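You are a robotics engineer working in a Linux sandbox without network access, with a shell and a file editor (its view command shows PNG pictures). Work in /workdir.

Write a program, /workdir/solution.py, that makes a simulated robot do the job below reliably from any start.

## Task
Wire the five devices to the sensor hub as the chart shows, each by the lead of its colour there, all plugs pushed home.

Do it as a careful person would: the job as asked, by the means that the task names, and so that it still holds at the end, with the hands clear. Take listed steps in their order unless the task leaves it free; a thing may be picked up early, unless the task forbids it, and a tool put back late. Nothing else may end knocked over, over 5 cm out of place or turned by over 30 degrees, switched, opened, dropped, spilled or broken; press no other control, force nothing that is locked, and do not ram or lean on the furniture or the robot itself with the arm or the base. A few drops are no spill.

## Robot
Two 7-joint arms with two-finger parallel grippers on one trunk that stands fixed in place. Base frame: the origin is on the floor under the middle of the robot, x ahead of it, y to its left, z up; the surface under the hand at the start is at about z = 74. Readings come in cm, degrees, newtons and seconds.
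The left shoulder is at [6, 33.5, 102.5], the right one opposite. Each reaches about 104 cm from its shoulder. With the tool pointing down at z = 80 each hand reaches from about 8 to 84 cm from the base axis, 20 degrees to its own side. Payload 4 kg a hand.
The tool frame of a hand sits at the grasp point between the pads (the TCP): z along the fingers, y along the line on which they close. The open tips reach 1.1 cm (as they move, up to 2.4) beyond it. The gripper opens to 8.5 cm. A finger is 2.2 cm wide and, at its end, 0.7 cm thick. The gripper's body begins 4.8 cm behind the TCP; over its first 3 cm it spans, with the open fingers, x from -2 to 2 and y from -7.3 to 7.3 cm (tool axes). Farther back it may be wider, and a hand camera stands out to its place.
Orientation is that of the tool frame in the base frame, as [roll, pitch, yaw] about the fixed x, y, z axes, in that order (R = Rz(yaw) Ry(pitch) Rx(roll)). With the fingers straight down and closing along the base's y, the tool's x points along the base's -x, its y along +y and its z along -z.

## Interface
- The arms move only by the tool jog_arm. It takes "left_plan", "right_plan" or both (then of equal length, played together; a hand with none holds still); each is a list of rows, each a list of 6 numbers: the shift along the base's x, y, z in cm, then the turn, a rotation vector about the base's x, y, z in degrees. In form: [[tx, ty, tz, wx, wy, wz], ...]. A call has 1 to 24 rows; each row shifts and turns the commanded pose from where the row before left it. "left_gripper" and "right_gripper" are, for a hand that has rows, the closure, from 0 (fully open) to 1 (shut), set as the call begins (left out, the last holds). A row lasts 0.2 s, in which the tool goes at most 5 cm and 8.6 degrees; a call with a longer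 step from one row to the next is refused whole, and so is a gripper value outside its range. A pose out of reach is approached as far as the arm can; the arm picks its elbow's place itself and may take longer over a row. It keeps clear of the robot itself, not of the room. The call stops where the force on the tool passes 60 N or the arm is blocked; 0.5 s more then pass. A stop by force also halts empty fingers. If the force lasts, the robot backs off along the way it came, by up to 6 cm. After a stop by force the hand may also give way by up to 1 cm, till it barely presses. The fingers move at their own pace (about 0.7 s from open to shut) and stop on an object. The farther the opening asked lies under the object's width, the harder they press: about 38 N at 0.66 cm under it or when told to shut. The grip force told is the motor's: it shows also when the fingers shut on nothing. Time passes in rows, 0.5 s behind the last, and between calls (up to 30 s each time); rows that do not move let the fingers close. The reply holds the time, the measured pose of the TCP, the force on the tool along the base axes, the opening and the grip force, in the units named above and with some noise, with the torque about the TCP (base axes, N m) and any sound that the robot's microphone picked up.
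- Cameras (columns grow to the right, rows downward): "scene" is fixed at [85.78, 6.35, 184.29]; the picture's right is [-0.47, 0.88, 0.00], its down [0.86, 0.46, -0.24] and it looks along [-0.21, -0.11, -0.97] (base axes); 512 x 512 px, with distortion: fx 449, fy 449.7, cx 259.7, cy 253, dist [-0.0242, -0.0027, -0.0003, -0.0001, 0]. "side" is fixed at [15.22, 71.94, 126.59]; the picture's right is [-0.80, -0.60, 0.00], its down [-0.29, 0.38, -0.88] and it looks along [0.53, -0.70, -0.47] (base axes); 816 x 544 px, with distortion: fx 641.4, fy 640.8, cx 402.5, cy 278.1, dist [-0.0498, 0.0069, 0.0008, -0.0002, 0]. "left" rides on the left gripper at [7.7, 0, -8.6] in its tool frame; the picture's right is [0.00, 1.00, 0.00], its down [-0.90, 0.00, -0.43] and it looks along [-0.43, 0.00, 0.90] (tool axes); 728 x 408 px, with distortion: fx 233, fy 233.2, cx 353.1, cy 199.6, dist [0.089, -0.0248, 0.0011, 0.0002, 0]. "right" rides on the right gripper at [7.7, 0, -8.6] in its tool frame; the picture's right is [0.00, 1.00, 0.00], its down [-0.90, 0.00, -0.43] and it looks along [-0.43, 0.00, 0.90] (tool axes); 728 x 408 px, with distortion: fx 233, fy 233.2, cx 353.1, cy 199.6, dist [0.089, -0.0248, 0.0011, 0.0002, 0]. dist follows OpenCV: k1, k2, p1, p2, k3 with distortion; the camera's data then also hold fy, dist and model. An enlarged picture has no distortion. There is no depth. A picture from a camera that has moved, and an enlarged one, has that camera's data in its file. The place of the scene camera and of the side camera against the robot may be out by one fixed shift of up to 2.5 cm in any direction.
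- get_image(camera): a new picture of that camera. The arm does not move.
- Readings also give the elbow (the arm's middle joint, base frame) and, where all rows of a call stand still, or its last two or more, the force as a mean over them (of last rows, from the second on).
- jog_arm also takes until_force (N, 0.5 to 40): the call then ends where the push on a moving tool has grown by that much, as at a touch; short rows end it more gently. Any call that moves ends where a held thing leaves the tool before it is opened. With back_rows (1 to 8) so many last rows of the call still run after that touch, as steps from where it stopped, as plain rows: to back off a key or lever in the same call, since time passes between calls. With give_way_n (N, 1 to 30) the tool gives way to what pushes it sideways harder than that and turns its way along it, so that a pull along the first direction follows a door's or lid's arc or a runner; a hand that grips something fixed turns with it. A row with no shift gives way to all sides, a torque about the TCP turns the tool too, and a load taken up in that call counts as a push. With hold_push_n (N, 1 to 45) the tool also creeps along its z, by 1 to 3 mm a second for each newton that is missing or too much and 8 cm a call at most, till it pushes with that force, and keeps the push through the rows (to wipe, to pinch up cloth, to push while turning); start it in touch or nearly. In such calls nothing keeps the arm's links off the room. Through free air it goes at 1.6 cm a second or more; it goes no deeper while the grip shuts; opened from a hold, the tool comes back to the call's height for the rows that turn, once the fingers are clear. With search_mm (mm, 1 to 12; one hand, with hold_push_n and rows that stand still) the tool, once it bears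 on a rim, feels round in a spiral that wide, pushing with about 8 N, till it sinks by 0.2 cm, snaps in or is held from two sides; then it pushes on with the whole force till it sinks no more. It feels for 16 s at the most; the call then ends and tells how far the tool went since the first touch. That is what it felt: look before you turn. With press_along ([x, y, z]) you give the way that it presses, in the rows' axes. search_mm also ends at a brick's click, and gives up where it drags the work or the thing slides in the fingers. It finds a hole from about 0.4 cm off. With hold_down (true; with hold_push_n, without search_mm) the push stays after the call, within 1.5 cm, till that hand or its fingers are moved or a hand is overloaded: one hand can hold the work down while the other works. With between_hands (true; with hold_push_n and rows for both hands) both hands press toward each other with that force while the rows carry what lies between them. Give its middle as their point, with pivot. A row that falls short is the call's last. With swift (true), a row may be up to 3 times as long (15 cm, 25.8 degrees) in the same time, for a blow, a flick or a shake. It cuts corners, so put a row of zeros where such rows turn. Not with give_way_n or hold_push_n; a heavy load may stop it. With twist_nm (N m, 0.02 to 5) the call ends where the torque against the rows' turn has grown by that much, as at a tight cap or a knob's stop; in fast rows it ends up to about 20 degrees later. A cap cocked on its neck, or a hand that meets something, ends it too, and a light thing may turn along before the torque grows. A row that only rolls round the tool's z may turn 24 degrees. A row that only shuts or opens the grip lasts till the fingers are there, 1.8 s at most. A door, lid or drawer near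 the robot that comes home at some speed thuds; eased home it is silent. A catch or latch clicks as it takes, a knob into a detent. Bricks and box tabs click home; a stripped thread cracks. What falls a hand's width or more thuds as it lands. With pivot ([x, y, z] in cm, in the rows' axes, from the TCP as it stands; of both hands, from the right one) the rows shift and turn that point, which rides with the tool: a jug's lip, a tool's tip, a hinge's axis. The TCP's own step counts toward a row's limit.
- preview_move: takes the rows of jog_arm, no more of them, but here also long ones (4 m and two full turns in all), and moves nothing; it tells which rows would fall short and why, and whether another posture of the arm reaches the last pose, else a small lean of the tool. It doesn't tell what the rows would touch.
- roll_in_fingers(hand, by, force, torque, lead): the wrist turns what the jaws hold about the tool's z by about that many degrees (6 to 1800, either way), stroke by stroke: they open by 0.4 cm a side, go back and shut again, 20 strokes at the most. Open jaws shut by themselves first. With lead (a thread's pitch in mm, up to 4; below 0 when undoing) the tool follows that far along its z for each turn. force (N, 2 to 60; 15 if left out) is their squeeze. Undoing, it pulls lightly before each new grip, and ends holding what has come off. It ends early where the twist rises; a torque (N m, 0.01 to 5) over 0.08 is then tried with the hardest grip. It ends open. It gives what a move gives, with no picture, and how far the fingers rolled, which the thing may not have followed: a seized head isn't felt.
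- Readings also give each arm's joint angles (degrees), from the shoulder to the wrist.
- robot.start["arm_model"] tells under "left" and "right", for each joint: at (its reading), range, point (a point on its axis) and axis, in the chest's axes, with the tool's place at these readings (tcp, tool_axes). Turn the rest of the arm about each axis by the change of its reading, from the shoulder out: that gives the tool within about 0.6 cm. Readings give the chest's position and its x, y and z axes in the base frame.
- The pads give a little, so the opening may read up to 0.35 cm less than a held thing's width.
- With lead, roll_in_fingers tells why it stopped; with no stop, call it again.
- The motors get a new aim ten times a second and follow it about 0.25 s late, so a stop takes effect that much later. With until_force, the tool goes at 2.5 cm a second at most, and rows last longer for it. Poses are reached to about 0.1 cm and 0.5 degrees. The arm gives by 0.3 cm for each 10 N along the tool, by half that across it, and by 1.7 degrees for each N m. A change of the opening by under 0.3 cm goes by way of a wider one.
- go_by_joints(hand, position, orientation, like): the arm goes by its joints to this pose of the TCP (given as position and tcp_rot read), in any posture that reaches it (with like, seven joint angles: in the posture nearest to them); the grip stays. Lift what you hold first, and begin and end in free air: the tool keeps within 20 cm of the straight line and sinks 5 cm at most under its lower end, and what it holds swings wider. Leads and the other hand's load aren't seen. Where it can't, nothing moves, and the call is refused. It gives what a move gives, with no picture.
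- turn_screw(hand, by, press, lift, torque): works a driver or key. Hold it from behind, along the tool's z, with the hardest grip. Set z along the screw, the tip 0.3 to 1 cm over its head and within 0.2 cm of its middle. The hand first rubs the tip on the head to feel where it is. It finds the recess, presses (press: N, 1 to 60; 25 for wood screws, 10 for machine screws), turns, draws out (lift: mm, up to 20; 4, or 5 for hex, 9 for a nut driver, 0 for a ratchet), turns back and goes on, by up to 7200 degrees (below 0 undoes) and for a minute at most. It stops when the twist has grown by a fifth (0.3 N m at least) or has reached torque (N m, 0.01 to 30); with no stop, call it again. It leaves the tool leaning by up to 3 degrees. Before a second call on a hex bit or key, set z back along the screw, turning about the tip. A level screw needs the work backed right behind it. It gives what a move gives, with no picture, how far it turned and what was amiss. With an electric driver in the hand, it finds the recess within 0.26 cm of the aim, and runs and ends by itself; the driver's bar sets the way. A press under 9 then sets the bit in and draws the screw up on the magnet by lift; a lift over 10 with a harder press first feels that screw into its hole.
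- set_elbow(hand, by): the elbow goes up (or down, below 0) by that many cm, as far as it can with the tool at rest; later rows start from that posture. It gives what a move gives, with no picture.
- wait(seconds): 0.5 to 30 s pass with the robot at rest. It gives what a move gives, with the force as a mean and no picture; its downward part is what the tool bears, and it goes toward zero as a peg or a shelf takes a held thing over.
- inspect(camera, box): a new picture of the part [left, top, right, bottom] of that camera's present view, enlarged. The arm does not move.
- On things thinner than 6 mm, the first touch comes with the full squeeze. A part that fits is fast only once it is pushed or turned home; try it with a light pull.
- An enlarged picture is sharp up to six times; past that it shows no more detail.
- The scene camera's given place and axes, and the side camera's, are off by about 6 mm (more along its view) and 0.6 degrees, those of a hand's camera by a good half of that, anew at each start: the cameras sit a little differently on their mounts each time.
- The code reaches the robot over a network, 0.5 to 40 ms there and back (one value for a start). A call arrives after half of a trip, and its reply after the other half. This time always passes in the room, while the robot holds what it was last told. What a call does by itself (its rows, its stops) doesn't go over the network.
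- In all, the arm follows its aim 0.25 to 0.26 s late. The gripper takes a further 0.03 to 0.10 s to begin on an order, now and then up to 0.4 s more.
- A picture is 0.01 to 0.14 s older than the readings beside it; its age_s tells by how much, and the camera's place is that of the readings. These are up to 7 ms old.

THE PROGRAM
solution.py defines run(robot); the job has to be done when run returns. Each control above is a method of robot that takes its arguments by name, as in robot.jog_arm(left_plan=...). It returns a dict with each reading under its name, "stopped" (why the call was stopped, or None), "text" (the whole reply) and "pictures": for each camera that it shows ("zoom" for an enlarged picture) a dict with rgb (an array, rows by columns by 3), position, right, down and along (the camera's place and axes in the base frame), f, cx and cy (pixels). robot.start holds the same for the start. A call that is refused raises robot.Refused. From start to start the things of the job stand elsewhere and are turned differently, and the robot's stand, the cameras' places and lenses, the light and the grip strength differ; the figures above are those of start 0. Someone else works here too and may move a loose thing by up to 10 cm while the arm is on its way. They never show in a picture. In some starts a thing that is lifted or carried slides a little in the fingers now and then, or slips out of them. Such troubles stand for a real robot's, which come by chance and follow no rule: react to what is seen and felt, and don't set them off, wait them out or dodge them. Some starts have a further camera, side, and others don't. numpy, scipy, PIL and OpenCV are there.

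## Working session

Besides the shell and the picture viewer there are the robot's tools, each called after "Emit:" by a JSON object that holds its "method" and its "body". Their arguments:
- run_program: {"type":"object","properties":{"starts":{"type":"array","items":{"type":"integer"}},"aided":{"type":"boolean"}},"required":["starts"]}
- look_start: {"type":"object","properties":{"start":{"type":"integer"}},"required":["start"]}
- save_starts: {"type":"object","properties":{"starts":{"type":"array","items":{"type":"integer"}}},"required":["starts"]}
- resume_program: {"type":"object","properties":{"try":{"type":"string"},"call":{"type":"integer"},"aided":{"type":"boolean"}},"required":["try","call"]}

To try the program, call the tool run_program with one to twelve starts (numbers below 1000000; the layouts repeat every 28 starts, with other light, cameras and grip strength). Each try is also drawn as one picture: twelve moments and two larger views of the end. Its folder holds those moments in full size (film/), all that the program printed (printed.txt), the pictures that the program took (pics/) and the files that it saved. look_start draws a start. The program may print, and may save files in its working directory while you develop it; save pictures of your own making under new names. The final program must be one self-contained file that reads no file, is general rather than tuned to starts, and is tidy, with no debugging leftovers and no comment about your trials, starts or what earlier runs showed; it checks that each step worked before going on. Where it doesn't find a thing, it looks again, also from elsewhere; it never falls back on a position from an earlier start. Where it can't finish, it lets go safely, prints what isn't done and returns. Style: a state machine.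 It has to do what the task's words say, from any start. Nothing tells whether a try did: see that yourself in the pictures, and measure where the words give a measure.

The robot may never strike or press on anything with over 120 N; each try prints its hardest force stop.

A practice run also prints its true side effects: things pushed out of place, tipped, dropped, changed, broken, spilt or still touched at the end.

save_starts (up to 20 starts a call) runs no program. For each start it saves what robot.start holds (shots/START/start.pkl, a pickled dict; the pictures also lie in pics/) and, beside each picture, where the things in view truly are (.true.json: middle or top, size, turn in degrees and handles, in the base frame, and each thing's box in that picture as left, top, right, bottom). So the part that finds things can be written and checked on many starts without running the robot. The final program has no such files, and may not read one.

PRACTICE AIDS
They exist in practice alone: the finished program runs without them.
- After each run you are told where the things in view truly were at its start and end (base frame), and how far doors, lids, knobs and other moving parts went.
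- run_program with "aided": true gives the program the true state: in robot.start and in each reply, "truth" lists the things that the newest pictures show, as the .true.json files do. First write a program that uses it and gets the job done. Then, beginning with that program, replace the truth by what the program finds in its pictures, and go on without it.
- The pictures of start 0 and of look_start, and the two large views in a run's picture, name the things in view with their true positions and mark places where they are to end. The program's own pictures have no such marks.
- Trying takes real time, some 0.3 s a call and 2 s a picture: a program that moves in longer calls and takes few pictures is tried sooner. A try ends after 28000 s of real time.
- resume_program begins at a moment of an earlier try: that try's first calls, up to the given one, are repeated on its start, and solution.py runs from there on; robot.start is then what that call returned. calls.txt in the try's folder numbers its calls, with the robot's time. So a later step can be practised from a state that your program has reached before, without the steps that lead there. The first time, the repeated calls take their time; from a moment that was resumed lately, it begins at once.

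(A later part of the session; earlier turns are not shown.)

```bash
cd /workdir; ls; wc -l src/*.py mock2.py; cat src/a_head.py src/b_arm.py
```

```text
all.py
ba0.npy
ba0.py
ba1.npy
ba1.py
base.py
cal012.pkl
col012.pkl
data.py
dev.py
exp1.py
exp2.py
exp3.py
exp4.py
find.npy
hubs.npy
kin.py
m1.txt
m2.txt
mkset.py
mock.py
mock2.py
montage.py
pics
runs
samples.pkl
shots
solution.py
src
srs.py
start0
t.py
t_cal.py
t_chart.py
t_dim.py
t_find.py
t_hub.py
t_null.py
t_plug.py
t_station.py
v
  101 src/a_head.py
  239 src/b_arm.py
   99 src/c_view.py
   87 src/d_board.py
   87 src/e_chart.py
  137 src/f_plug.py
  485 src/g_job.py
   95 mock2.py
 1330 total
"""Wire five devices to a sensor hub as a wiring chart shows.

Both hand cameras are calibrated on the board's sockets and the chart is read. Each lead is then
picked up by one plug, passed to the other hand, caught by its hanging plug, and pushed home at the
device and at the hub. Lengths are in cm, angles in degrees, places in the robot's base frame.
"""
import re
from collections import namedtuple

import cv2
import numpy as np
from scipy.optimize import least_squares, linear_sum_assignment
from scipy.spatial.transform import Rotation

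UP = np.array([0.0, 0.0, 1.0])
SIDE = {"left": 1, "right": -1}
OTHER = {"left": "right", "right": "left"}
SHOULDER = (6.0, 33.5)
TABLE_Z = 74.0

# The board: rings of the hub's ports and of the devices, from the top of the middle port's ring.
HUB_HEIGHT = 4.3
PORT_PITCH = 4.2
HOLE_RADIUS, RING_RADIUS = 0.45, 0.95
RINGS = np.array([[0, PORT_PITCH * (2 - k), 0] for k in range(5)]
                 + [[10, 20 - 10 * k, z] for k, z in enumerate((2.2, 2.2, 0.8, 1.4, 1.2))])
WALL_Y, TABLE_EDGE_X = -61.5, -14.0
# Its blocks as (least x, most x, middle y, half width, top): the plate, the hub and the devices.
PLATE = (-4.3, 13.5, 0, 26, -3.5)
BLOCKS = [(-3.5, 1.5, 0, 10.7, -0.4)] + [(7.3, 11.5, y, half, z - 0.4)
                                         for (_, y, z), half in zip(RINGS[5:], (1.7, 1.7, 3.2, 1.7, 2.4))]

# A plug, measured back from the tip of its pin.
PIN_END, COLLAR_END, BODY_END, PLUG_END = 1.2, 2.42, 4.58, 5.6
PIN_RADIUS, CORNER_RADIUS, REAR_RADIUS = 0.39, 0.855, 0.79
HOME_DEPTH = 1.25

# The grip for plugging in: the plug leans from the fingers towards the hand's camera.
LEAN = 35.0
NOSE = np.array([np.sin(np.radians(LEAN)), 0.0, np.cos(np.radians(LEAN))])
ACROSS = np.array([NOSE[2], 0.0, -NOSE[0]])
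GRIP_BACK, PASS_BACK = 4.9, 5.3

# The grip for picking up, across the collar; and corners of the gripper at its opening, finger tips first.
COLLAR_BACK, COLLAR_DEPTH, PICK_GAP = 1.15, 1.8, 3.2
GRIPPER = np.array([[middle + a * x, b * y, z] for middle, x, y, z in (
    (0, 1.1, 2.3, 2.25), (0, 1.1, 1.6, 2.25), (0, 1.2, 3.0, -1.2), (0, 1.8, 5.5, -4.6), (7.7, 2.0, 2.4, -6.4))
    for a in (-1, 1) for b in (-1, 1)])


class Setback(Exception):
    """A step did not work out as planned."""


# ---------------------------------------------------------------- geometry

def unit(v):
    v = np.asarray(v, float)
    return v / np.linalg.norm(v, axis=-1, keepdims=True)


def turn(rotvec):
    return Rotation.from_rotvec(rotvec, degrees=True).as_matrix()


def rotvec(matrix):
    return Rotation.from_matrix(matrix).as_rotvec(degrees=True)


def heading(azimuth):
    return np.array([np.cos(np.radians(azimuth)), np.sin(np.radians(azimuth)), 0.0])


def square_to(v, axis):
    """The direction of the part of v that is square to the axis."""
    return unit(v - axis * np.sum(v * axis, axis=-1, keepdims=True))


def tool_axes(z, x):
    x = square_to(x, z)
    return np.column_stack([x, np.cross(z, x), z])


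def aim(azimuth, tilt):
    """Fingers tilted from straight down towards the azimuth, with the camera behind them."""
    return turn(azimuth * UP) @ turn([0, -tilt, 0]) @ np.diag([-1.0, 1.0, -1.0])


def leaning_grip(plug, forward, back):
    """The tool's pose on a plug's body, so far behind its tip, with the fingers leaning forward of it."""
    axes = tool_axes(NOSE[2] * plug.nose + NOSE[0] * square_to(forward, plug.nose), plug.nose)
    return plug.at(back) + 0.75 * axes @ ACROSS, axes


def collar_grip(plug, height=0.0):
    """The tool's pose above a lying plug's collar, with the camera over the cable."""
    nose = unit(unit(plug.nose * [1, 1, 0]) + np.clip(plug.nose[2], -0.35, 0.35) * UP)
    axes = tool_axes(square_to(-UP, nose), -nose)
    return plug.at(COLLAR_BACK) - COLLAR_DEPTH * axes[:, 2] + height * UP, axes


# ---------------------------------------------------------------- arms

class Arm:
    """The kinematics of one arm, to foresee the postures that a move leads to."""

    def __init__(self, start, hand):
        model, chest = start["arm_model"][hand], np.array(start["chest position"])
        self.side = SIDE[hand]
        self.zero, self.range = np.array(model["at"]), np.array(model["range"])
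        self.points, self.axes = np.array(model["point"]) + chest, unit(model["axis"])
        self.tcp, self.tool = np.array(model["tcp"]) + chest, np.array(model["tool_axes"]).T

    def forward(self, joints):
        """The tool's place and axes, and each joint's point and axis."""
        rotation, shift, points, axes = np.eye(3), np.zeros(3), [], []
        for point, own in zip(self.points, turn(self.axes * (joints - self.zero)[:, None])):
            points.append(rotation @ point + shift)
            rotation = rotation @ own
            shift = points[-1] - rotation @ point
            axes.append(rotation @ self.axes[len(axes)])
        return rotation @ self.tcp + shift, rotation @ self.tool, np.array(points), np.array(axes)

    def jacobian(self, joints):
        tcp, tool, points, axes = self.forward(joints)
        return tcp, tool, np.vstack([np.cross(axes, tcp - points).T, 20 * axes.T])

    def follow(self, joints, poses):
        """The joint angles along a path of the tool, each step taken with the least joint motion."""
        trace = []
        for position, axes in poses:
            for _ in range(2):
                tcp, tool, jacobian = self.jacobian(joints)
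                error = np.r_[position - tcp, 20 * np.radians(rotvec(axes @ tool.T))]
                step = jacobian.T @ np.linalg.solve(jacobian @ jacobian.T + 0.5 * np.eye(6), error)
                joints = joints + np.degrees(step)
            trace.append(joints)
        return np.array(trace)

    def elbow(self, joints):
        return self.forward(joints)[2][3]

    def swivel(self, joints):
        """How far the elbow is swung outwards from its highest place, about the line to the wrist."""
        shoulder, elbow, wrist = self.forward(joints)[2][[1, 3, 5]]
        up = square_to(UP, unit(wrist - shoulder))
        out = self.side * np.cross(up, unit(wrist - shoulder))
        return np.degrees(np.arctan2((elbow - shoulder) @ out, (elbow - shoulder) @ up))

    def swung(self, joints):
        """Postures with the tool at rest and the elbow higher or lower on its side, the nearest first."""
        tcp, tool, jacobian = self.jacobian(joints)
        side, found = np.sign(self.swivel(joints)), []
        for sign in (1, -1):
            posture, way = joints, sign * np.linalg.svd(jacobian)[2][-1]
            for steps in range(1, 16):
                free = np.linalg.svd(self.jacobian(posture)[2])[2][-1]
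                way = free * np.sign(free @ way)
                posture = self.follow(posture + 10 * way, [(tcp, tool)])[-1]
                if not 4 < side * self.swivel(posture) < 70 or self.margin(posture) < 2:
                    break
                found.append((steps, posture))
        return [posture for _, posture in sorted(found, key=lambda entry: entry[0])]

    def margin(self, joints):
        return min((joints - self.range[:, 0]).min(), (self.range[:, 1] - joints).min())

    def strain(self, trace, wall):
        """How far postures come too near a joint's stop, a straight shoulder or wrist, or the wall."""
        nearest = min(self.elbow(joints)[1] for joints in trace[::2]) if self.side < 0 else np.inf
        lacks = [8 - self.margin(trace), 12 - trace[:, 1].min(), 14 - trace[:, 5].min(), 6 * (wall + 10 - nearest)]
        return np.maximum(lacks, 0).sum()

    def posture(self, position, axes, out, wall):
        """Joint angles for a pose of the tool with the elbow high and about so far out; None if there are none."""
        def misfit(joints):
            tcp, tool, points, _ = self.forward(joints)
            return np.r_[position - tcp, 0.3 * rotvec(axes @ tool.T), min(points[3, 1] - wall - 11, 0),
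                         0.03 * (points[3, 1] - max(self.side * out, wall + 12))]

        low, high = [-100, 12, -150, 5, -165, -112, -165], [100, 90, 60, 140, 165, 112, 165]
        best = min((least_squares(misfit, [-20, 30, -50, 90, 20, 60, roll], bounds=(low, high), max_nfev=25)
                    for roll in (120, 0, -120)), key=lambda fit: fit.cost)
        return best.x if np.linalg.norm(best.fun[:7]) < 0.5 else None


def path(start, goal, extra_roll, shares):
    """Poses between two poses: the fingers swing the short way while the tool rolls evenly."""
    (p0, r0), (p1, r1) = start, goal
    normal = np.cross(r0[:, 2], r1[:, 2])
    sine = np.linalg.norm(normal)
    swing = normal / max(sine, 1e-9) * np.degrees(np.arctan2(sine, r0[:, 2] @ r1[:, 2]))
    roll = rotvec((turn(swing) @ r0).T @ r1)[2]
    roll -= extra_roll * np.sign(roll)
    poses = [(p0 + t * (p1 - p0), turn(t * swing) @ r0 @ turn(t * roll * UP)) for t in shares]
    return poses, np.hypot(np.linalg.norm(swing), roll)


class Rig:
    """The robot's hands and their cameras."""

    def __init__(self, robot):
        self.robot, self.state = robot, robot.start
        self.arm = {hand: Arm(robot.start, hand) for hand in SIDE}
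        self.lens = {hand: View(robot.start["pictures"][hand]) for hand in SIDE}
        self.mount = {}
        for hand, view in self.lens.items():
            position, axes = self.pose(hand)
            self.mount[hand] = axes.T @ (view.position - position), axes.T @ view.axes
        self.correction = {hand: np.zeros(6) for hand in SIDE}
        self.wall = -np.inf
        self.sounds = set()

    def pose(self, hand):
        return (np.array(self.state[hand + "_position"], float),
                Rotation.from_euler("xyz", self.state[hand + "_tcp_rot"], degrees=True).as_matrix())

    def joints(self, hand):
        return np.array(self.state[hand + "_joint angles"], float)

    def opening(self, hand):
        return self.state[hand + "_opening"]

    def call(self, control, **arguments):
        try:
            self.state = getattr(self.robot, control)(**arguments)
        except self.robot.Refused as refusal:
            raise Setback(f"{control} was refused: {refusal}") from None
        for line in self.state["text"].splitlines():
            self.sounds.update(re.findall(r"\w+", line) if line.startswith("heard") else ())
        return self.state

    def heard(self, sound):
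        """Whether a sound was heard since this was last asked."""
        found = sound in self.sounds
        self.sounds.discard(sound)
        return found

    def strain(self, hand, posture, goal, extra_roll):
        """How ill the arm would fare on a straight move that begins in this posture."""
        arm, start = self.arm[hand], self.pose(hand)
        steps = 3 + int(path(start, goal, extra_roll, [])[1] / 8 + np.linalg.norm(goal[0] - start[0]) / 4)
        return arm.strain(arm.follow(posture, path(start, goal, extra_roll, np.linspace(0, 1, steps))[0]), self.wall)

    def prepare(self, hand, goal):
        """Set the elbow so that the arm can follow a move; gives the extra roll that the move needs."""
        arm, start, joints = self.arm[hand], self.pose(hand), self.joints(hand)
        angle = path(start, goal, 0, [])[1]
        if angle < 10 and np.linalg.norm(goal[0] - start[0]) < 4:
            return 0
        extra = min((0, 360) if angle > 60 else (0,), key=lambda roll: self.strain(hand, joints, goal, roll) + roll / 36)
        least, best = self.strain(hand, joints, goal, extra), joints
        for posture in arm.swung(joints) if least > 0.5 else ():
            strain = self.strain(hand, posture, goal, extra)
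            if strain < least - 0.5:
                least, best = strain, posture
            if least <= 0.5:
                break
        rise = arm.elbow(best)[2] - arm.elbow(joints)[2]
        if abs(rise) > 0.2:
            self.call("set_elbow", hand=hand, by=float(rise))
        return extra

    def move(self, goals, speed=4.5, gap=None, ease=0, touch=None):
        """Move hands in straight lines to their (position, axes); ease spreads start and stop over rows.

        With touch, the move ends where it meets that force. Tells whether it got all the way.
        """
        extra, count = {}, 1
        for hand, goal in goals.items():
            extra[hand] = self.prepare(hand, goal)
            angle = path(self.pose(hand), goal, extra[hand], [])[1]
            length = np.linalg.norm(goal[0] - self.pose(hand)[0])
            count = max(count, int(np.ceil(max(length / speed, angle / 8.4))))
        weights = np.convolve(np.ones(count), np.ones(ease + 1))
        shares = np.r_[0, np.cumsum(weights) / weights.sum(), 1]
        rows, options = {}, {"until_force": touch} if touch else {}
        for hand, goal in goals.items():
            poses = path(self.pose(hand), goal, extra[hand], shares)[0]
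            rows[hand] = np.array([[*(b[0] - a[0]), *rotvec(b[1] @ a[1].T)] for a, b in zip(poses, poses[1:])])
            options.update({hand + "_gripper": 1 - gap / 8.5} if gap else {})
        for first in range(0, len(shares) - 1, 24):
            plans = {hand + "_plan": plan[first:first + 24].round(4).tolist() for hand, plan in rows.items()}
            if self.call("jog_arm", **plans, **options)["stopped"]:
                if touch:
                    return False
                raise Setback("a move was stopped: " + self.state["stopped"])
        for hand, (position, axes) in goals.items():
            reached, reached_axes = self.pose(hand)
            if np.linalg.norm(reached - position) > 2 or np.linalg.norm(rotvec(axes @ reached_axes.T)) > 8:
                raise Setback(f"the {hand} hand fell short of its goal")
        return True

    def shift(self, hand, by, **options):
        position, axes = self.pose(hand)
        return self.move({hand: (position + by, axes)}, **options)

    def travel(self, hand, position, axes, out=45):
        """Take a hand through free air to a pose, in a fresh posture with the elbow about so far out."""
        posture = self.arm[hand].posture(position, axes, out, self.wall)
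        if posture is None:
            raise Setback(f"a place is out of the {hand} hand's reach")
        self.call("go_by_joints", hand=hand, position=position.tolist(), like=posture.tolist(),
                  orientation=Rotation.from_matrix(axes).as_euler("xyz", degrees=True).tolist())
        if self.state["stopped"]:
            raise Setback("a move was stopped: " + self.state["stopped"])

    def reach(self, goals, **options):
        """Take hands to poses in free air: straight where the arm can follow, else by the joints."""
        for hand, goal in goals.items():
            if self.strain(hand, self.joints(hand), goal, 0) > 10:
                self.travel(hand, *goal)
        self.move(goals, **options)

    def grip(self, hand, gap):
        self.call("jog_arm", **{hand + "_plan": [[0] * 6], hand + "_gripper": 1 - gap / 8.5})

    def camera(self, hand):
        """The hand's camera where it stands now, without a picture."""
        (position, axes), (offset, facing) = self.pose(hand), self.mount[hand]
        return self.lens[hand].placed(position + axes @ offset, axes @ facing).corrected(self.correction[hand])

    def look(self, hand):
        return View(self.call("get_image", camera=hand)["pictures"][hand]).corrected(self.correction[hand])

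    def zoom(self, hand, points, margin):
        """An enlarged picture that holds the points with a margin in cm; None if they are out of view."""
        camera, points = self.camera(hand), np.atleast_2d(points)
        depth = camera.depth(points).min()
        if depth < 3:
            return None
        pixels, pad = camera.project(points), margin * camera.fx / depth
        size = np.array(camera.rgb.shape[1::-1])
        low, high = np.clip(pixels.min(0) - pad, 0, size), np.clip(pixels.max(0) + pad, 0, size)
        if (high - low).min() < 16:
            return None
        reply = self.call("inspect", camera=hand, box=[int(v) for v in (*low, *high)])
        return View(reply["pictures"]["zoom"]).corrected(self.correction[hand])
```

```bash
cd /workdir; cat src/g_job.py
```

```text
# ---------------------------------------------------------------- the job

# One end of a lead: its socket's ring, and the hand that plugs it in from the azimuth given.
End = namedtuple("End", "ring hand azimuth")


class Lead:
    """One row of the chart: the lead of its colour, from a device to a port."""

    def __init__(self, row, device, port, board):
        self.row, self.port, self.setbacks = row, port, 0
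        self.y = RINGS[5 + device, 1]
        hand = "left" if self.y > RINGS[port, 1] else "right"
        side = SIDE[hand]
        shoulder = [SHOULDER[0], -side * SHOULDER[1]]
        azimuths = board.yaw + side * np.arange(10, -21, -5)
        roomy = [a for a in azimuths if np.linalg.norm((board.rings[port] - 18.5 * heading(a))[:2] - shoulder) > 31]
        self.ends = (End(5 + device, hand, board.yaw - side * (20 if abs(self.y) > 15 else 35)),
                     End(port, OTHER[hand], (roomy or azimuths[-1:])[0]))


class Job:
    """The state machine: each state is a method that does one step and gives the next state."""

    SETBACKS_PER_LEAD, SETBACKS_IN_ALL = 8, 25

    def __init__(self, robot):
        self.rig = Rig(robot)
        self.board = self.chart = self.lead = self.target = None
        self.leads, self.colours = [], {}
        self.grips = {}          # for each hand that holds a plug, that plug in the tool's frame
        self.picker = None       # the hand that holds its plug by the collar
        self.filled = set()      # the rings whose plugs are home
        self.setbacks = self.checks = 0

    def run(self):
        state = self.survey
        while state:
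            try:
                state = state()
            except Setback as setback:
                print(f"{state.__name__}: {setback}")
                self.setbacks += 1
                if self.lead:
                    self.lead.setbacks += 1
                state = self.recover if self.setbacks < self.SETBACKS_IN_ALL + 3 else None
        self.report()

    def report(self):
        for hand in list(self.grips):
            self.release(hand)
        if not self.leads:
            print("Not done: the board and the chart could not be made out, so nothing is wired.")
        for lead in self.leads:
            if self.open_ends(lead):
                print(f"Not done: the lead of the chart's row {lead.row + 1}, to port {lead.port + 1}, is not home.")

    # ------------------------------------------------------------ states

    def survey(self):
        """Find the board, calibrate both hand cameras on its sockets and read the chart."""
        rig, stray = self.rig, 3 * heading(120 * self.setbacks) * (self.setbacks > 0)
        board = next(filter(None, (find_hub(rig.look(hand)) for hand in SIDE)), None)
        if not board:
            rig.reach({hand: (np.array([50, 16 * side, 108]) + 2 * stray, aim(0, 5)) for hand, side in SIDE.items()})
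            raise Setback("the hub was not found")
        rig.wall = board.at(0, WALL_Y, 0)[1]
        middle, views = board.origin * [1, 0.5, 1] + [3, 1, 0] + stray, []
        for out, height, azimuth, tilt, roll in ((12, 22, 0, 0, 0), (13, 14, 0, 0, 30), (14, 14, 25, 15, 0)):
            rig.reach({hand: (middle + [0, side * out, height], turn([-side * roll, 0, 0]) @ aim(side * azimuth, tilt))
                       for hand, side in SIDE.items()}, gap=8.5)
            views += [(hand, view) for hand in SIDE for view in (rig.look(hand), rig.zoom(hand, board.rings[:5], 2)) if view]
        board, rig.correction = calibrate(board, views)
        rig.move({hand: (np.array([max(middle[0] + 5, 57), middle[1] + 12 * side, 106]), aim(0, 44))
                  for hand, side in SIDE.items()})
        mismatch = 0
        for hand in SIDE:
            corners = [board.at(x, y, z) for x, z in ((18, -4), (33, 21)) for y in (-22, 22)]
            self.chart = Chart(rig.zoom(hand, corners, 3) or rig.look(hand))
            self.colours[hand] = self.chart.lead_colours()
            wide, close = [view.corrected(rig.correction[hand]) for seen_by, view in views if seen_by == hand][:2]
            mismatch = mismatch + self.chart.mismatch(board, wide, close) / 2
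        devices, ports = assign(mismatch[0], 0.45), assign(mismatch[1], 0.35)
        self.board = board
        self.leads = sorted((Lead(row, devices[row], ports[row], board) for row in range(5)),
                            key=lambda lead: (abs(lead.y), lead.y if abs(lead.y) < 15 else -lead.y))
        return self.choose

    def choose(self):
        """Decide what comes next, from what is plugged in and what the hands hold."""
        if self.grips:
            if self.worn_out(self.lead):
                return self.lay_down
            if self.picker:
                return self.hand_over
            return self.plug_in if len(self.grips) == len(self.open_ends(self.lead)) else self.catch
        self.lead = next((lead for lead in self.leads if self.open_ends(lead) and not self.worn_out(lead)), None)
        if not self.lead or self.rig.heard("pop"):
            return self.check
        return self.seek if len(self.open_ends(self.lead)) == 2 else self.unplug

    def seek(self):
        """Look for a plug of the lead that can be picked up, from one place after another."""
        views = [(2, 30, 24), (0, 12, 26), (14, 32, 28), (-3, 22, 18)]
        for x, y, z in views:
            self.rig.reach({hand: (self.board.at(x, side * y, z), aim(-35 * side, 0)) for hand, side in SIDE.items()}, gap=8.5)
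            for hand, guess in self.candidates()[:8]:
                plug = self.sight(hand, guess, [1.2, 1.2, 1.5, 180, 20], np.cross(UP, guess.nose), least=0.5, sure=True)
                plug = plug and self.settled(plug, hand)
                for picker in (hand, OTHER[hand]) if plug and self.room(plug) is not None else ():
                    if self.rig.arm[picker].posture(*collar_grip(plug), 42, self.rig.wall) is not None:
                        self.target = picker, plug
                        return self.pick
        raise Setback("no plug of the lead was found within reach")

    def pick(self):
        """Grip the plug across its collar and lift the lead off the bench."""
        rig, (hand, plug) = self.rig, self.target
        self.rest(OTHER[hand])
        rig.grip(hand, PICK_GAP)
        rig.travel(hand, *collar_grip(plug, max(101 - plug.middle[2] - COLLAR_DEPTH, 12)), 42)
        rig.move({hand: collar_grip(plug, 9)})
        plug = self.lying(hand, plug, 2.5)
        for _ in range(3):
            rig.move({hand: collar_grip(plug, 3)})
            plug = self.lying(hand, plug, 1.2)
            aside = self.room(plug)
            if not aside:
                break
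            plug = self.nudge(hand, plug, aside)
        if aside != 0:
            raise Setback("the fingers have no room round the plug")
        rig.move({hand: collar_grip(plug, 1.6)}, speed=1.5)
        if not rig.move({hand: collar_grip(plug)}, speed=0.4, touch=8):
            rig.shift(hand, 0.15 * UP)
        self.close(hand, plug)
        self.picker = hand
        rig.shift(hand, 22 * UP - 5 * plug.nose * [1, 1, 0], ease=1)
        return self.choose

    def hand_over(self):
        """Offer the plug nose down to the other hand, which takes it by the body."""
        rig, giver = self.rig, self.picker
        taker, side = OTHER[giver], SIDE[giver]
        offered, forward, fingers = self.station(giver)
        rig.move({giver: (np.array([50, self.board.origin[1] + 30 * side, 119]), turn([-20 * side, 0, 0]) @ aim(180, 0))},
                 speed=3, ease=4)
        if self.pass_back(self.measure(giver)) is None:
            return self.lay_down
        position, axes = leaning_grip(offered, forward, PASS_BACK)
        rig.grip(taker, 4)
        rig.travel(taker, position - 5 * axes[:, 2] - [0, 12 * side, 0], axes, 42)
        rig.move({giver: self.holding(giver, offered, np.cross(offered.nose, fingers))}, speed=3, ease=4)
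        back = self.pass_back(self.measure(giver))
        if back is None:
            return self.lay_down
        plug = self.grips[giver].carried(*rig.pose(giver))
        self.approach(taker, plug, forward, back, 5, gap=4)
        seen = self.sight(taker, plug, [0.6, 0.6, 0.6, 3, 3], least=0.4)
        plug = Plug((plug.middle + seen.middle) / 2, plug.nose) if seen else plug
        self.approach(taker, plug, forward, back, 1.7, gap=3, speed=2)
        self.approach(taker, plug, forward, back, 0, speed=1)
        self.close(taker, plug)
        self.release(giver)
        rig.shift(giver, -6 * rig.pose(giver)[1][:, 2])
        return self.choose

    def catch(self):
        """Hold the lead up by one plug and take the hanging one with the free hand."""
        rig, (holder,) = self.rig, self.grips
        hand, side = OTHER[holder], -SIDE[holder]
        top, forward, _ = self.station(hand)
        goal = self.holding(holder, top, np.cross(top.nose, forward))
        if np.linalg.norm(goal[0] - rig.pose(holder)[0]) > 3:
            self.rest(hand)
            rig.shift(holder, max(110 - rig.pose(holder)[0][2], 0) * UP, speed=2, ease=2)
            rig.move({holder: goal}, speed=2, ease=4)
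        rig.grip(hand, 6)
        rig.travel(hand, np.array([51, top.at(0)[1] + 10 * side, 103]), aim(-15 * side, LEAN - 5), 47)
        guess, forward = Plug(top.at(0) + [5.6, -5.6 * side, -22.8], -UP), heading(-25 * side)
        plug = self.sight(hand, guess, [1.5, 3, 3, 12, 12])
        for shift in ([0, 0, 0], [-4, 4 * side, -3], [6, 4 * side, 0]):
            if not plug:
                rig.shift(hand, np.array(shift))
                plug = self.sight(hand, Plug(top.at(0) + [2, -2 * side, -24], -UP), [6, 10, 9, 25, 25], sure=True)
        if not plug:
            self.measure(holder)
            raise Setback("the hanging plug was not seen")
        self.approach(hand, plug, forward, GRIP_BACK, 7, level=True, speed=3.5)
        plug = self.calm(hand, plug)
        self.approach(hand, plug, forward, GRIP_BACK, 0, gap=5, speed=1.5)
        plug = self.sight(hand, plug, [1, 1.5, 1.5, 10, 10]) or plug
        self.approach(hand, plug, forward, GRIP_BACK, 0, speed=1)
        self.close(hand, plug)
        rig.move({h: (np.array([53, top.at(0)[1] + 10 * SIDE[h], z]), aim(-15 * SIDE[h], LEAN))
                  for h, z in ((hand, 101), (holder, 105))})
        return self.choose

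    def plug_in(self):
        """Push the next end home: first the device's, then the hub's."""
        rig, board, (device, port) = self.rig, self.board, self.lead.ends
        end, side = self.open_ends(self.lead)[0], SIDE[device.hand]
        if end is device:
            rig.move({device.hand: (board.at(8, self.lead.y + side, 20), aim(device.azimuth, LEAN)),
                      port.hand: (board.at(0, self.lead.y - 16 * side, 20), aim(port.azimuth + 10 * side, LEAN))})
        else:
            self.hover(end, 13, -1.5)
        if not self.insert(end):
            self.release(end.hand)
            raise Setback("the plug would not go home in this grip")
        self.filled.add(end.ring)
        self.release(end.hand, 2.6)
        fingers = rig.pose(end.hand)[1][:, 2]
        rig.shift(end.hand, -6 * fingers, speed=2.5)
        rig.shift(end.hand, 7 * UP - (5 if end is device else 2) * fingers)
        if end is device:
            rig.move({end.hand: (board.at(6, side * max(26, side * self.lead.y + 8), 24), aim(-15 * side, 15))})
        return self.choose

    def unplug(self):
        """Take the plugged end of a lead whose other end has got away, to begin it anew."""
        rig, (end,) = self.rig, [end for end in self.lead.ends if end.ring in self.filled]
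        plug, forward = self.seated(end), heading(end.azimuth)
        self.rest(OTHER[end.hand])
        position, axes = leaning_grip(plug, forward, GRIP_BACK)
        rig.reach({end.hand: (position - 8 * axes[:, 2] + 9 * UP, axes)}, gap=3)
        self.approach(end.hand, plug, forward, GRIP_BACK, 6)
        if not self.sight(end.hand, plug, [1, 0.5, 0.5, 5, 5], least=0.4) and self.is_empty(end.hand, end):
            self.filled.discard(end.ring)
            raise Setback("the plugged end has come out too")
        self.approach(end.hand, plug, forward, GRIP_BACK, 0, speed=1.5)
        self.close(end.hand, plug)
        self.filled.discard(end.ring)
        rig.shift(end.hand, 4 * UP, speed=0.7)
        rig.heard("pop")
        return self.choose

    def lay_down(self):
        """Put the lead back on the bench beside the board."""
        rig, board = self.rig, self.board
        hand, *others = sorted(self.grips, key=lambda hand: -rig.pose(hand)[0][2])
        for other in others:
            self.release(other)
        if len(self.open_ends(self.lead)) == 2:
            y, axes = 36 * SIDE[hand], aim(180, 0) if self.picker else aim(-20 * SIDE[hand], 10)
            rig.shift(hand, max(116 - rig.pose(hand)[0][2], 0) * UP, speed=3)
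            rig.move({hand: (board.at(12, y, 38), axes)}, speed=3, ease=3)
            rig.move({hand: (board.at(12, y, 20), axes)}, speed=3, ease=2)
            rig.move({hand: (board.at(0, y, 4), axes)}, speed=3)
            rig.move({hand: (board.at(0, y, -1), axes)}, speed=0.5, touch=4)
        self.release(hand)
        raise Setback("the lead was put down")

    def check(self):
        """Look at every plug that should be home, and note the ones that have come out."""
        unseen = [(lead, end) for lead in self.leads for end in lead.ends if end.ring in self.filled]
        empty, self.checks = set(), self.checks + 1
        for x, y, z, azimuth, tilt in ((-1, 20, 20, 25, 20), (6, 13, 21, 0, 35), (4, 27, 21, 55, 25)):
            if unseen:
                self.rig.reach({hand: (self.board.at(x, side * y, z), aim(-side * azimuth, tilt))
                                for hand, side in SIDE.items()}, gap=8.5)
            for lead, end in list(unseen):
                hand, home = "left" if RINGS[end.ring, 1] >= 0 else "right", self.seated(end)
                plug = self.sight(hand, home, [1.5, 0.3, 0.3, 5, 5], least=0.42, lead=lead)
                if plug and abs(plug.middle[2] - home.middle[2]) < 0.4:
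                    unseen.remove((lead, end))
                elif plug and plug.score > 0.52 or self.is_empty(hand, end):
                    empty.add(end)
        lost = {end.ring for _, end in unseen if end in empty}
        self.filled -= lost
        self.rig.heard("pop")
        for lead, end in unseen:
            print(f"check: a plug of row {lead.row + 1} " + ("has come out" if end in empty else "snapped in but is hidden"))
        return self.choose if (lost or self.lead) and self.checks < 8 else None

    def recover(self):
        """Find out what the hands still hold and draw them clear of the board."""
        rig = self.rig
        rig.call("wait", seconds=0.5)
        for hand in SIDE:
            if not self.holds(hand) and rig.opening(hand) < 2.4:
                self.release(hand, 2.8)
        for hand in SIDE:
            position, axes = rig.pose(hand)
            if hand not in self.grips:
                rig.shift(hand, -5 * axes[:, 2], speed=2.5)
                rig.shift(hand, max(99 - rig.pose(hand)[0][2], 0) * UP)
            elif position[2] < 94:
                rig.shift(hand, (20 if self.picker else 5) * UP, speed=2.5)
        if self.leads:
            return self.choose
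        return self.survey if self.setbacks < 5 else None

    # ------------------------------------------------------------ seeing

    def sight(self, hand, guess, reach, side=None, least=0.45, sure=False, lead=None):
        """The lead's plug near a guess, or None; sure also rules out the other leads' colours."""
        row, (colours, paper) = (lead or self.lead).row, self.colours[hand]
        view = self.rig.zoom(hand, [guess.at(0), guess.at(PLUG_END)], 1.2 + max(reach[:2]) + reach[3] / 70)
        if not view:
            return None
        side = np.cross(guess.nose, guess.middle - view.position) if side is None else side
        plug = fit_plug(view, colours[row], paper, guess, reach, side)
        return plug if plug.score >= least and (not sure or likeliest_colour(view, plug, colours, paper) == row) else None

    def candidates(self):
        """Where each hand's camera shows something like the lead's plug, the most promising first."""
        board, found = self.board, []
        for hand, side in SIDE.items():
            view, (colours, paper) = self.rig.look(hand), self.colours[hand]
            points = grid(board.at(TABLE_EDGE_X + 25, 28 * side, 0.75 - HUB_HEIGHT), *board.axes.T[:2], 50, 64, 0.2)
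            for point, strength in blobs(view, colours[self.lead.row], paper, points):
                ray = point + np.arange(8, -0.1, -0.25)[:, None] * (view.position - point) / (view.position - point)[2]
                middle = ray[np.argmax(ray[:, 2] < board.top(ray, [PLATE, *BLOCKS], 0) + 0.8)]
                cluttered = (ray[:, 2] < np.maximum(board.top(ray, BLOCKS, 1), self.chart.top(ray))).any()
                distance = np.linalg.norm((point - view.position)[:2])
                found.append((0.3 * cluttered + 0.003 * distance - strength, hand, Plug(middle, -board.axes[:, 0])))
        return [entry[1:] for entry in sorted(found, key=lambda entry: entry[0])]

    def settled(self, plug, hand):
        """The plug moved along the line of sight on to what it lies on, unless it is clearly above that."""
        ray = plug.middle - self.rig.camera(hand).position
        above = plug.middle[2] - self.board.top(plug.middle, [PLATE, *BLOCKS], -0.3) - 0.75
        if above > 0.025 * np.linalg.norm(ray):
            return plug
        nose = plug.nose * [1, 1, 0] if abs(plug.nose[2]) < 0.12 else plug.nose
        return Plug(plug.middle - above * ray / ray[2], nose, plug.score)

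    def lying(self, hand, guess, reach):
        plug = self.sight(hand, guess, [reach, reach, reach, 35, 20], least=0.5, sure=True)
        if not plug:
            raise Setback("the plug is not where it was seen")
        return self.settled(plug, hand)

    def calm(self, hand, plug):
        """The hanging plug, once it has stopped swinging."""
        last = None
        for _ in range(8):
            seen = self.sight(hand, plug, [1.5, 2.5, 3, 15, 15])
            if seen and last and np.linalg.norm(seen.middle - last.middle) < 0.4:
                return Plug((seen.middle + last.middle) / 2, seen.nose + last.nose)
            if last or not seen:
                self.rig.call("wait", seconds=2.4)
            last, plug = seen, Plug(((seen or plug).middle + plug.middle) / 2, -UP)
        raise Setback("the hanging plug did not come to rest")

    def measure(self, hand):
        """How the plug sits in the fingers now."""
        for reach in ([0.8, 0.3, 1, 3, 10], [2.5, 0.3, 3, 3, 40]):
            if not self.holds(hand):
                raise Setback(f"the plug has left the {hand} hand")
            guess = self.grips[hand].carried(*self.rig.pose(hand))
            plug = self.sight(hand, guess, reach, self.rig.pose(hand)[1][:, 1], least=0.55 if reach[0] < 1 else 0.42)
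            if plug:
                plug = plug.relative(*self.rig.pose(hand))
                self.grips[hand] = Plug(plug.middle * [1, 0, 1], plug.nose * [1, 0, 1])
                return self.grips[hand]
        raise Setback(f"the plug in the {hand} hand was not seen")

    def seated(self, end):
        return Plug(self.board.rings[end.ring] + (PLUG_END / 2 - HOME_DEPTH) * UP, -UP)

    def is_empty(self, hand, end):
        ring = self.board.rings[end.ring]
        view = self.rig.zoom(hand, ring, 2.5)
        return bool(view) and spot_hole(view, ring, 0.3) is not None

    # ------------------------------------------------------------ handling

    def open_ends(self, lead):
        return [end for end in lead.ends if end.ring not in self.filled]

    def worn_out(self, lead):
        return lead.setbacks >= self.SETBACKS_PER_LEAD or self.setbacks >= self.SETBACKS_IN_ALL

    def holds(self, hand):
        return hand in self.grips and 1.25 < self.rig.opening(hand) < 1.9

    def close(self, hand, plug):
        self.rig.grip(hand, 0)
        self.grips[hand] = plug.relative(*self.rig.pose(hand))
        if not self.holds(hand):
            raise Setback(f"the {hand} hand missed the plug")

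    def release(self, hand, gap=PICK_GAP):
        self.grips.pop(hand, None)
        self.picker = None if self.picker == hand else self.picker
        self.rig.grip(hand, gap)

    def rest(self, hand):
        self.rig.reach({hand: (self.board.at(2, 30 * SIDE[hand], 24), aim(-35 * SIDE[hand], 0))})

    def room(self, plug):
        """How far a lying plug has to be pushed aside for the fingers to get round it; None if that is no help."""
        position, axes = collar_grip(plug)
        standing = [(x - 1, x + 1, y, 1, z + 6) for x, y, z in RINGS[sorted(self.filled)]]

        def clear(shift):
            corners = position + shift + GRIPPER @ axes.T
            below = np.maximum(self.board.top(corners, [PLATE, *BLOCKS, *standing], 0.3), self.chart.top(corners))
            return (corners[:, 2] > below - 0.15).all() and corners[:, 1].min() > self.rig.wall + 0.5

        shifts = (0, 0.6, -0.6, 1.2, -1.2, 1.8, -1.8, 2.4, -2.4) if clear(0.7 * UP) else ()
        return next((aside for aside in shifts if clear(aside * axes[:, 1])), None)

    def nudge(self, hand, plug, aside):
        """Push a plug away from the plate's edge with one finger, which stays just above the plate."""
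        position, axes = collar_grip(plug, 0.7)
        self.rig.move({hand: (position - 1.4 * plug.nose, axes)}, speed=0.5, touch=8)
        self.rig.shift(hand, (aside + 1.4 * np.sign(aside)) * axes[:, 1], speed=0.5, touch=10)
        self.rig.shift(hand, 2 * UP)
        return Plug(plug.middle + (aside + 0.5 * np.sign(aside)) * axes[:, 1], plug.nose)

    def station(self, giver):
        """Where the plug is handed over, the way that the taker faces, and that of the giver's fingers."""
        level = aim(-85 * SIDE[giver], 70)
        forward = SIDE[giver] * level[:, 1]
        nose = np.cos(np.radians(20)) * level[:, 0] - np.sin(np.radians(20)) * forward
        tip = np.array([47, 0.7 * self.board.origin[1] + 0.75, 118])
        return Plug(tip - PLUG_END / 2 * nose, nose), forward, level[:, 2]

    def holding(self, hand, plug, closing):
        """The tool's pose that brings the held plug to a place, with the fingers closing along a direction."""
        held = self.grips[hand]
        axes = tool_axes(plug.nose, closing) @ tool_axes(held.nose, np.array([0, 1, 0])).T
        return plug.middle - axes @ held.middle, axes

    @staticmethod
    def pass_back(held):
        """How far behind its tip the taker can grip a plug that is held by the collar; None if nowhere."""
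        back = max((1.1 - held.at(0)[0]) / abs(held.nose[0]) + 3.05, PASS_BACK)
        return back if back < 6.1 and abs(held.nose[2]) < 0.45 else None

    def approach(self, hand, plug, forward, back, distance, level=False, **options):
        """Bring the open fingers within a distance of their place on a plug, along themselves or square to it."""
        position, axes = leaning_grip(plug, forward, back)
        way = square_to(forward, plug.nose) if level else axes[:, 2]
        self.rig.move({hand: (position - distance * way, axes)}, **options)

    def hover(self, end, height, ahead=0.0, **options):
        """Bring the held plug's tip over its socket."""
        middle = self.board.rings[end.ring] + (height + PLUG_END / 2) * UP + ahead * self.board.axes[:, 0]
        return self.rig.move({end.hand: self.holding(end.hand, Plug(middle, -UP), heading(end.azimuth + 90))}, **options)

    def depth(self, end):
        return self.board.rings[end.ring, 2] - self.grips[end.hand].carried(*self.rig.pose(end.hand)).at(0)[2]

    def insert(self, end):
        """Feel the plug into its socket and push it until it snaps."""
        rig, still = self.rig, {end.hand + "_plan": [[0] * 6] * 6, "press_along": [0, 0, -1]}
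        for attempt in range(3):
            for height in (2.5, 0.8):
                self.hover(end, height, speed=3 if height > 1 else 1)
                held = self.measure(end.hand)
                if not 0.3 < held.nose[0] < 0.82 or held.at(0) @ held.nose < 4:
                    return False
            if attempt:
                self.sweep(end)
            self.hover(end, 0.3, speed=1)
            rig.heard("snap")
            rig.call("jog_arm", **still, hold_push_n=12, search_mm=5 + 2 * attempt)
            if "snap" not in rig.sounds and self.holds(end.hand) and self.depth(end) > 0.3:
                rig.call("jog_arm", **still, hold_push_n=20)
            if rig.heard("snap") and self.depth(end) > 0.9:
                return True
            if not self.holds(end.hand):
                raise Setback("the plug has left the fingers")
            rig.shift(end.hand, 2 * UP, speed=0.7)
        return False

    def sweep(self, end):
        """Circle the tip just over the ring, to push aside a cable that lies across it."""
        self.hover(end, 0.2, speed=1)
        angles = np.linspace(0, 3 * np.pi, 25)
        radius = np.minimum(np.minimum(angles, angles[::-1]) / 1.5, 1)
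        across = 2 if end.ring >= 5 else 1
        circle = np.column_stack([2 * radius * np.cos(angles), across * radius * np.sin(angles), 0 * angles])
        rows = np.hstack([np.diff(circle @ self.board.axes.T, axis=0), np.zeros((24, 3))])
        self.rig.call("jog_arm", **{end.hand + "_plan": rows.tolist()})


def run(robot):
    Job(robot).run()
```

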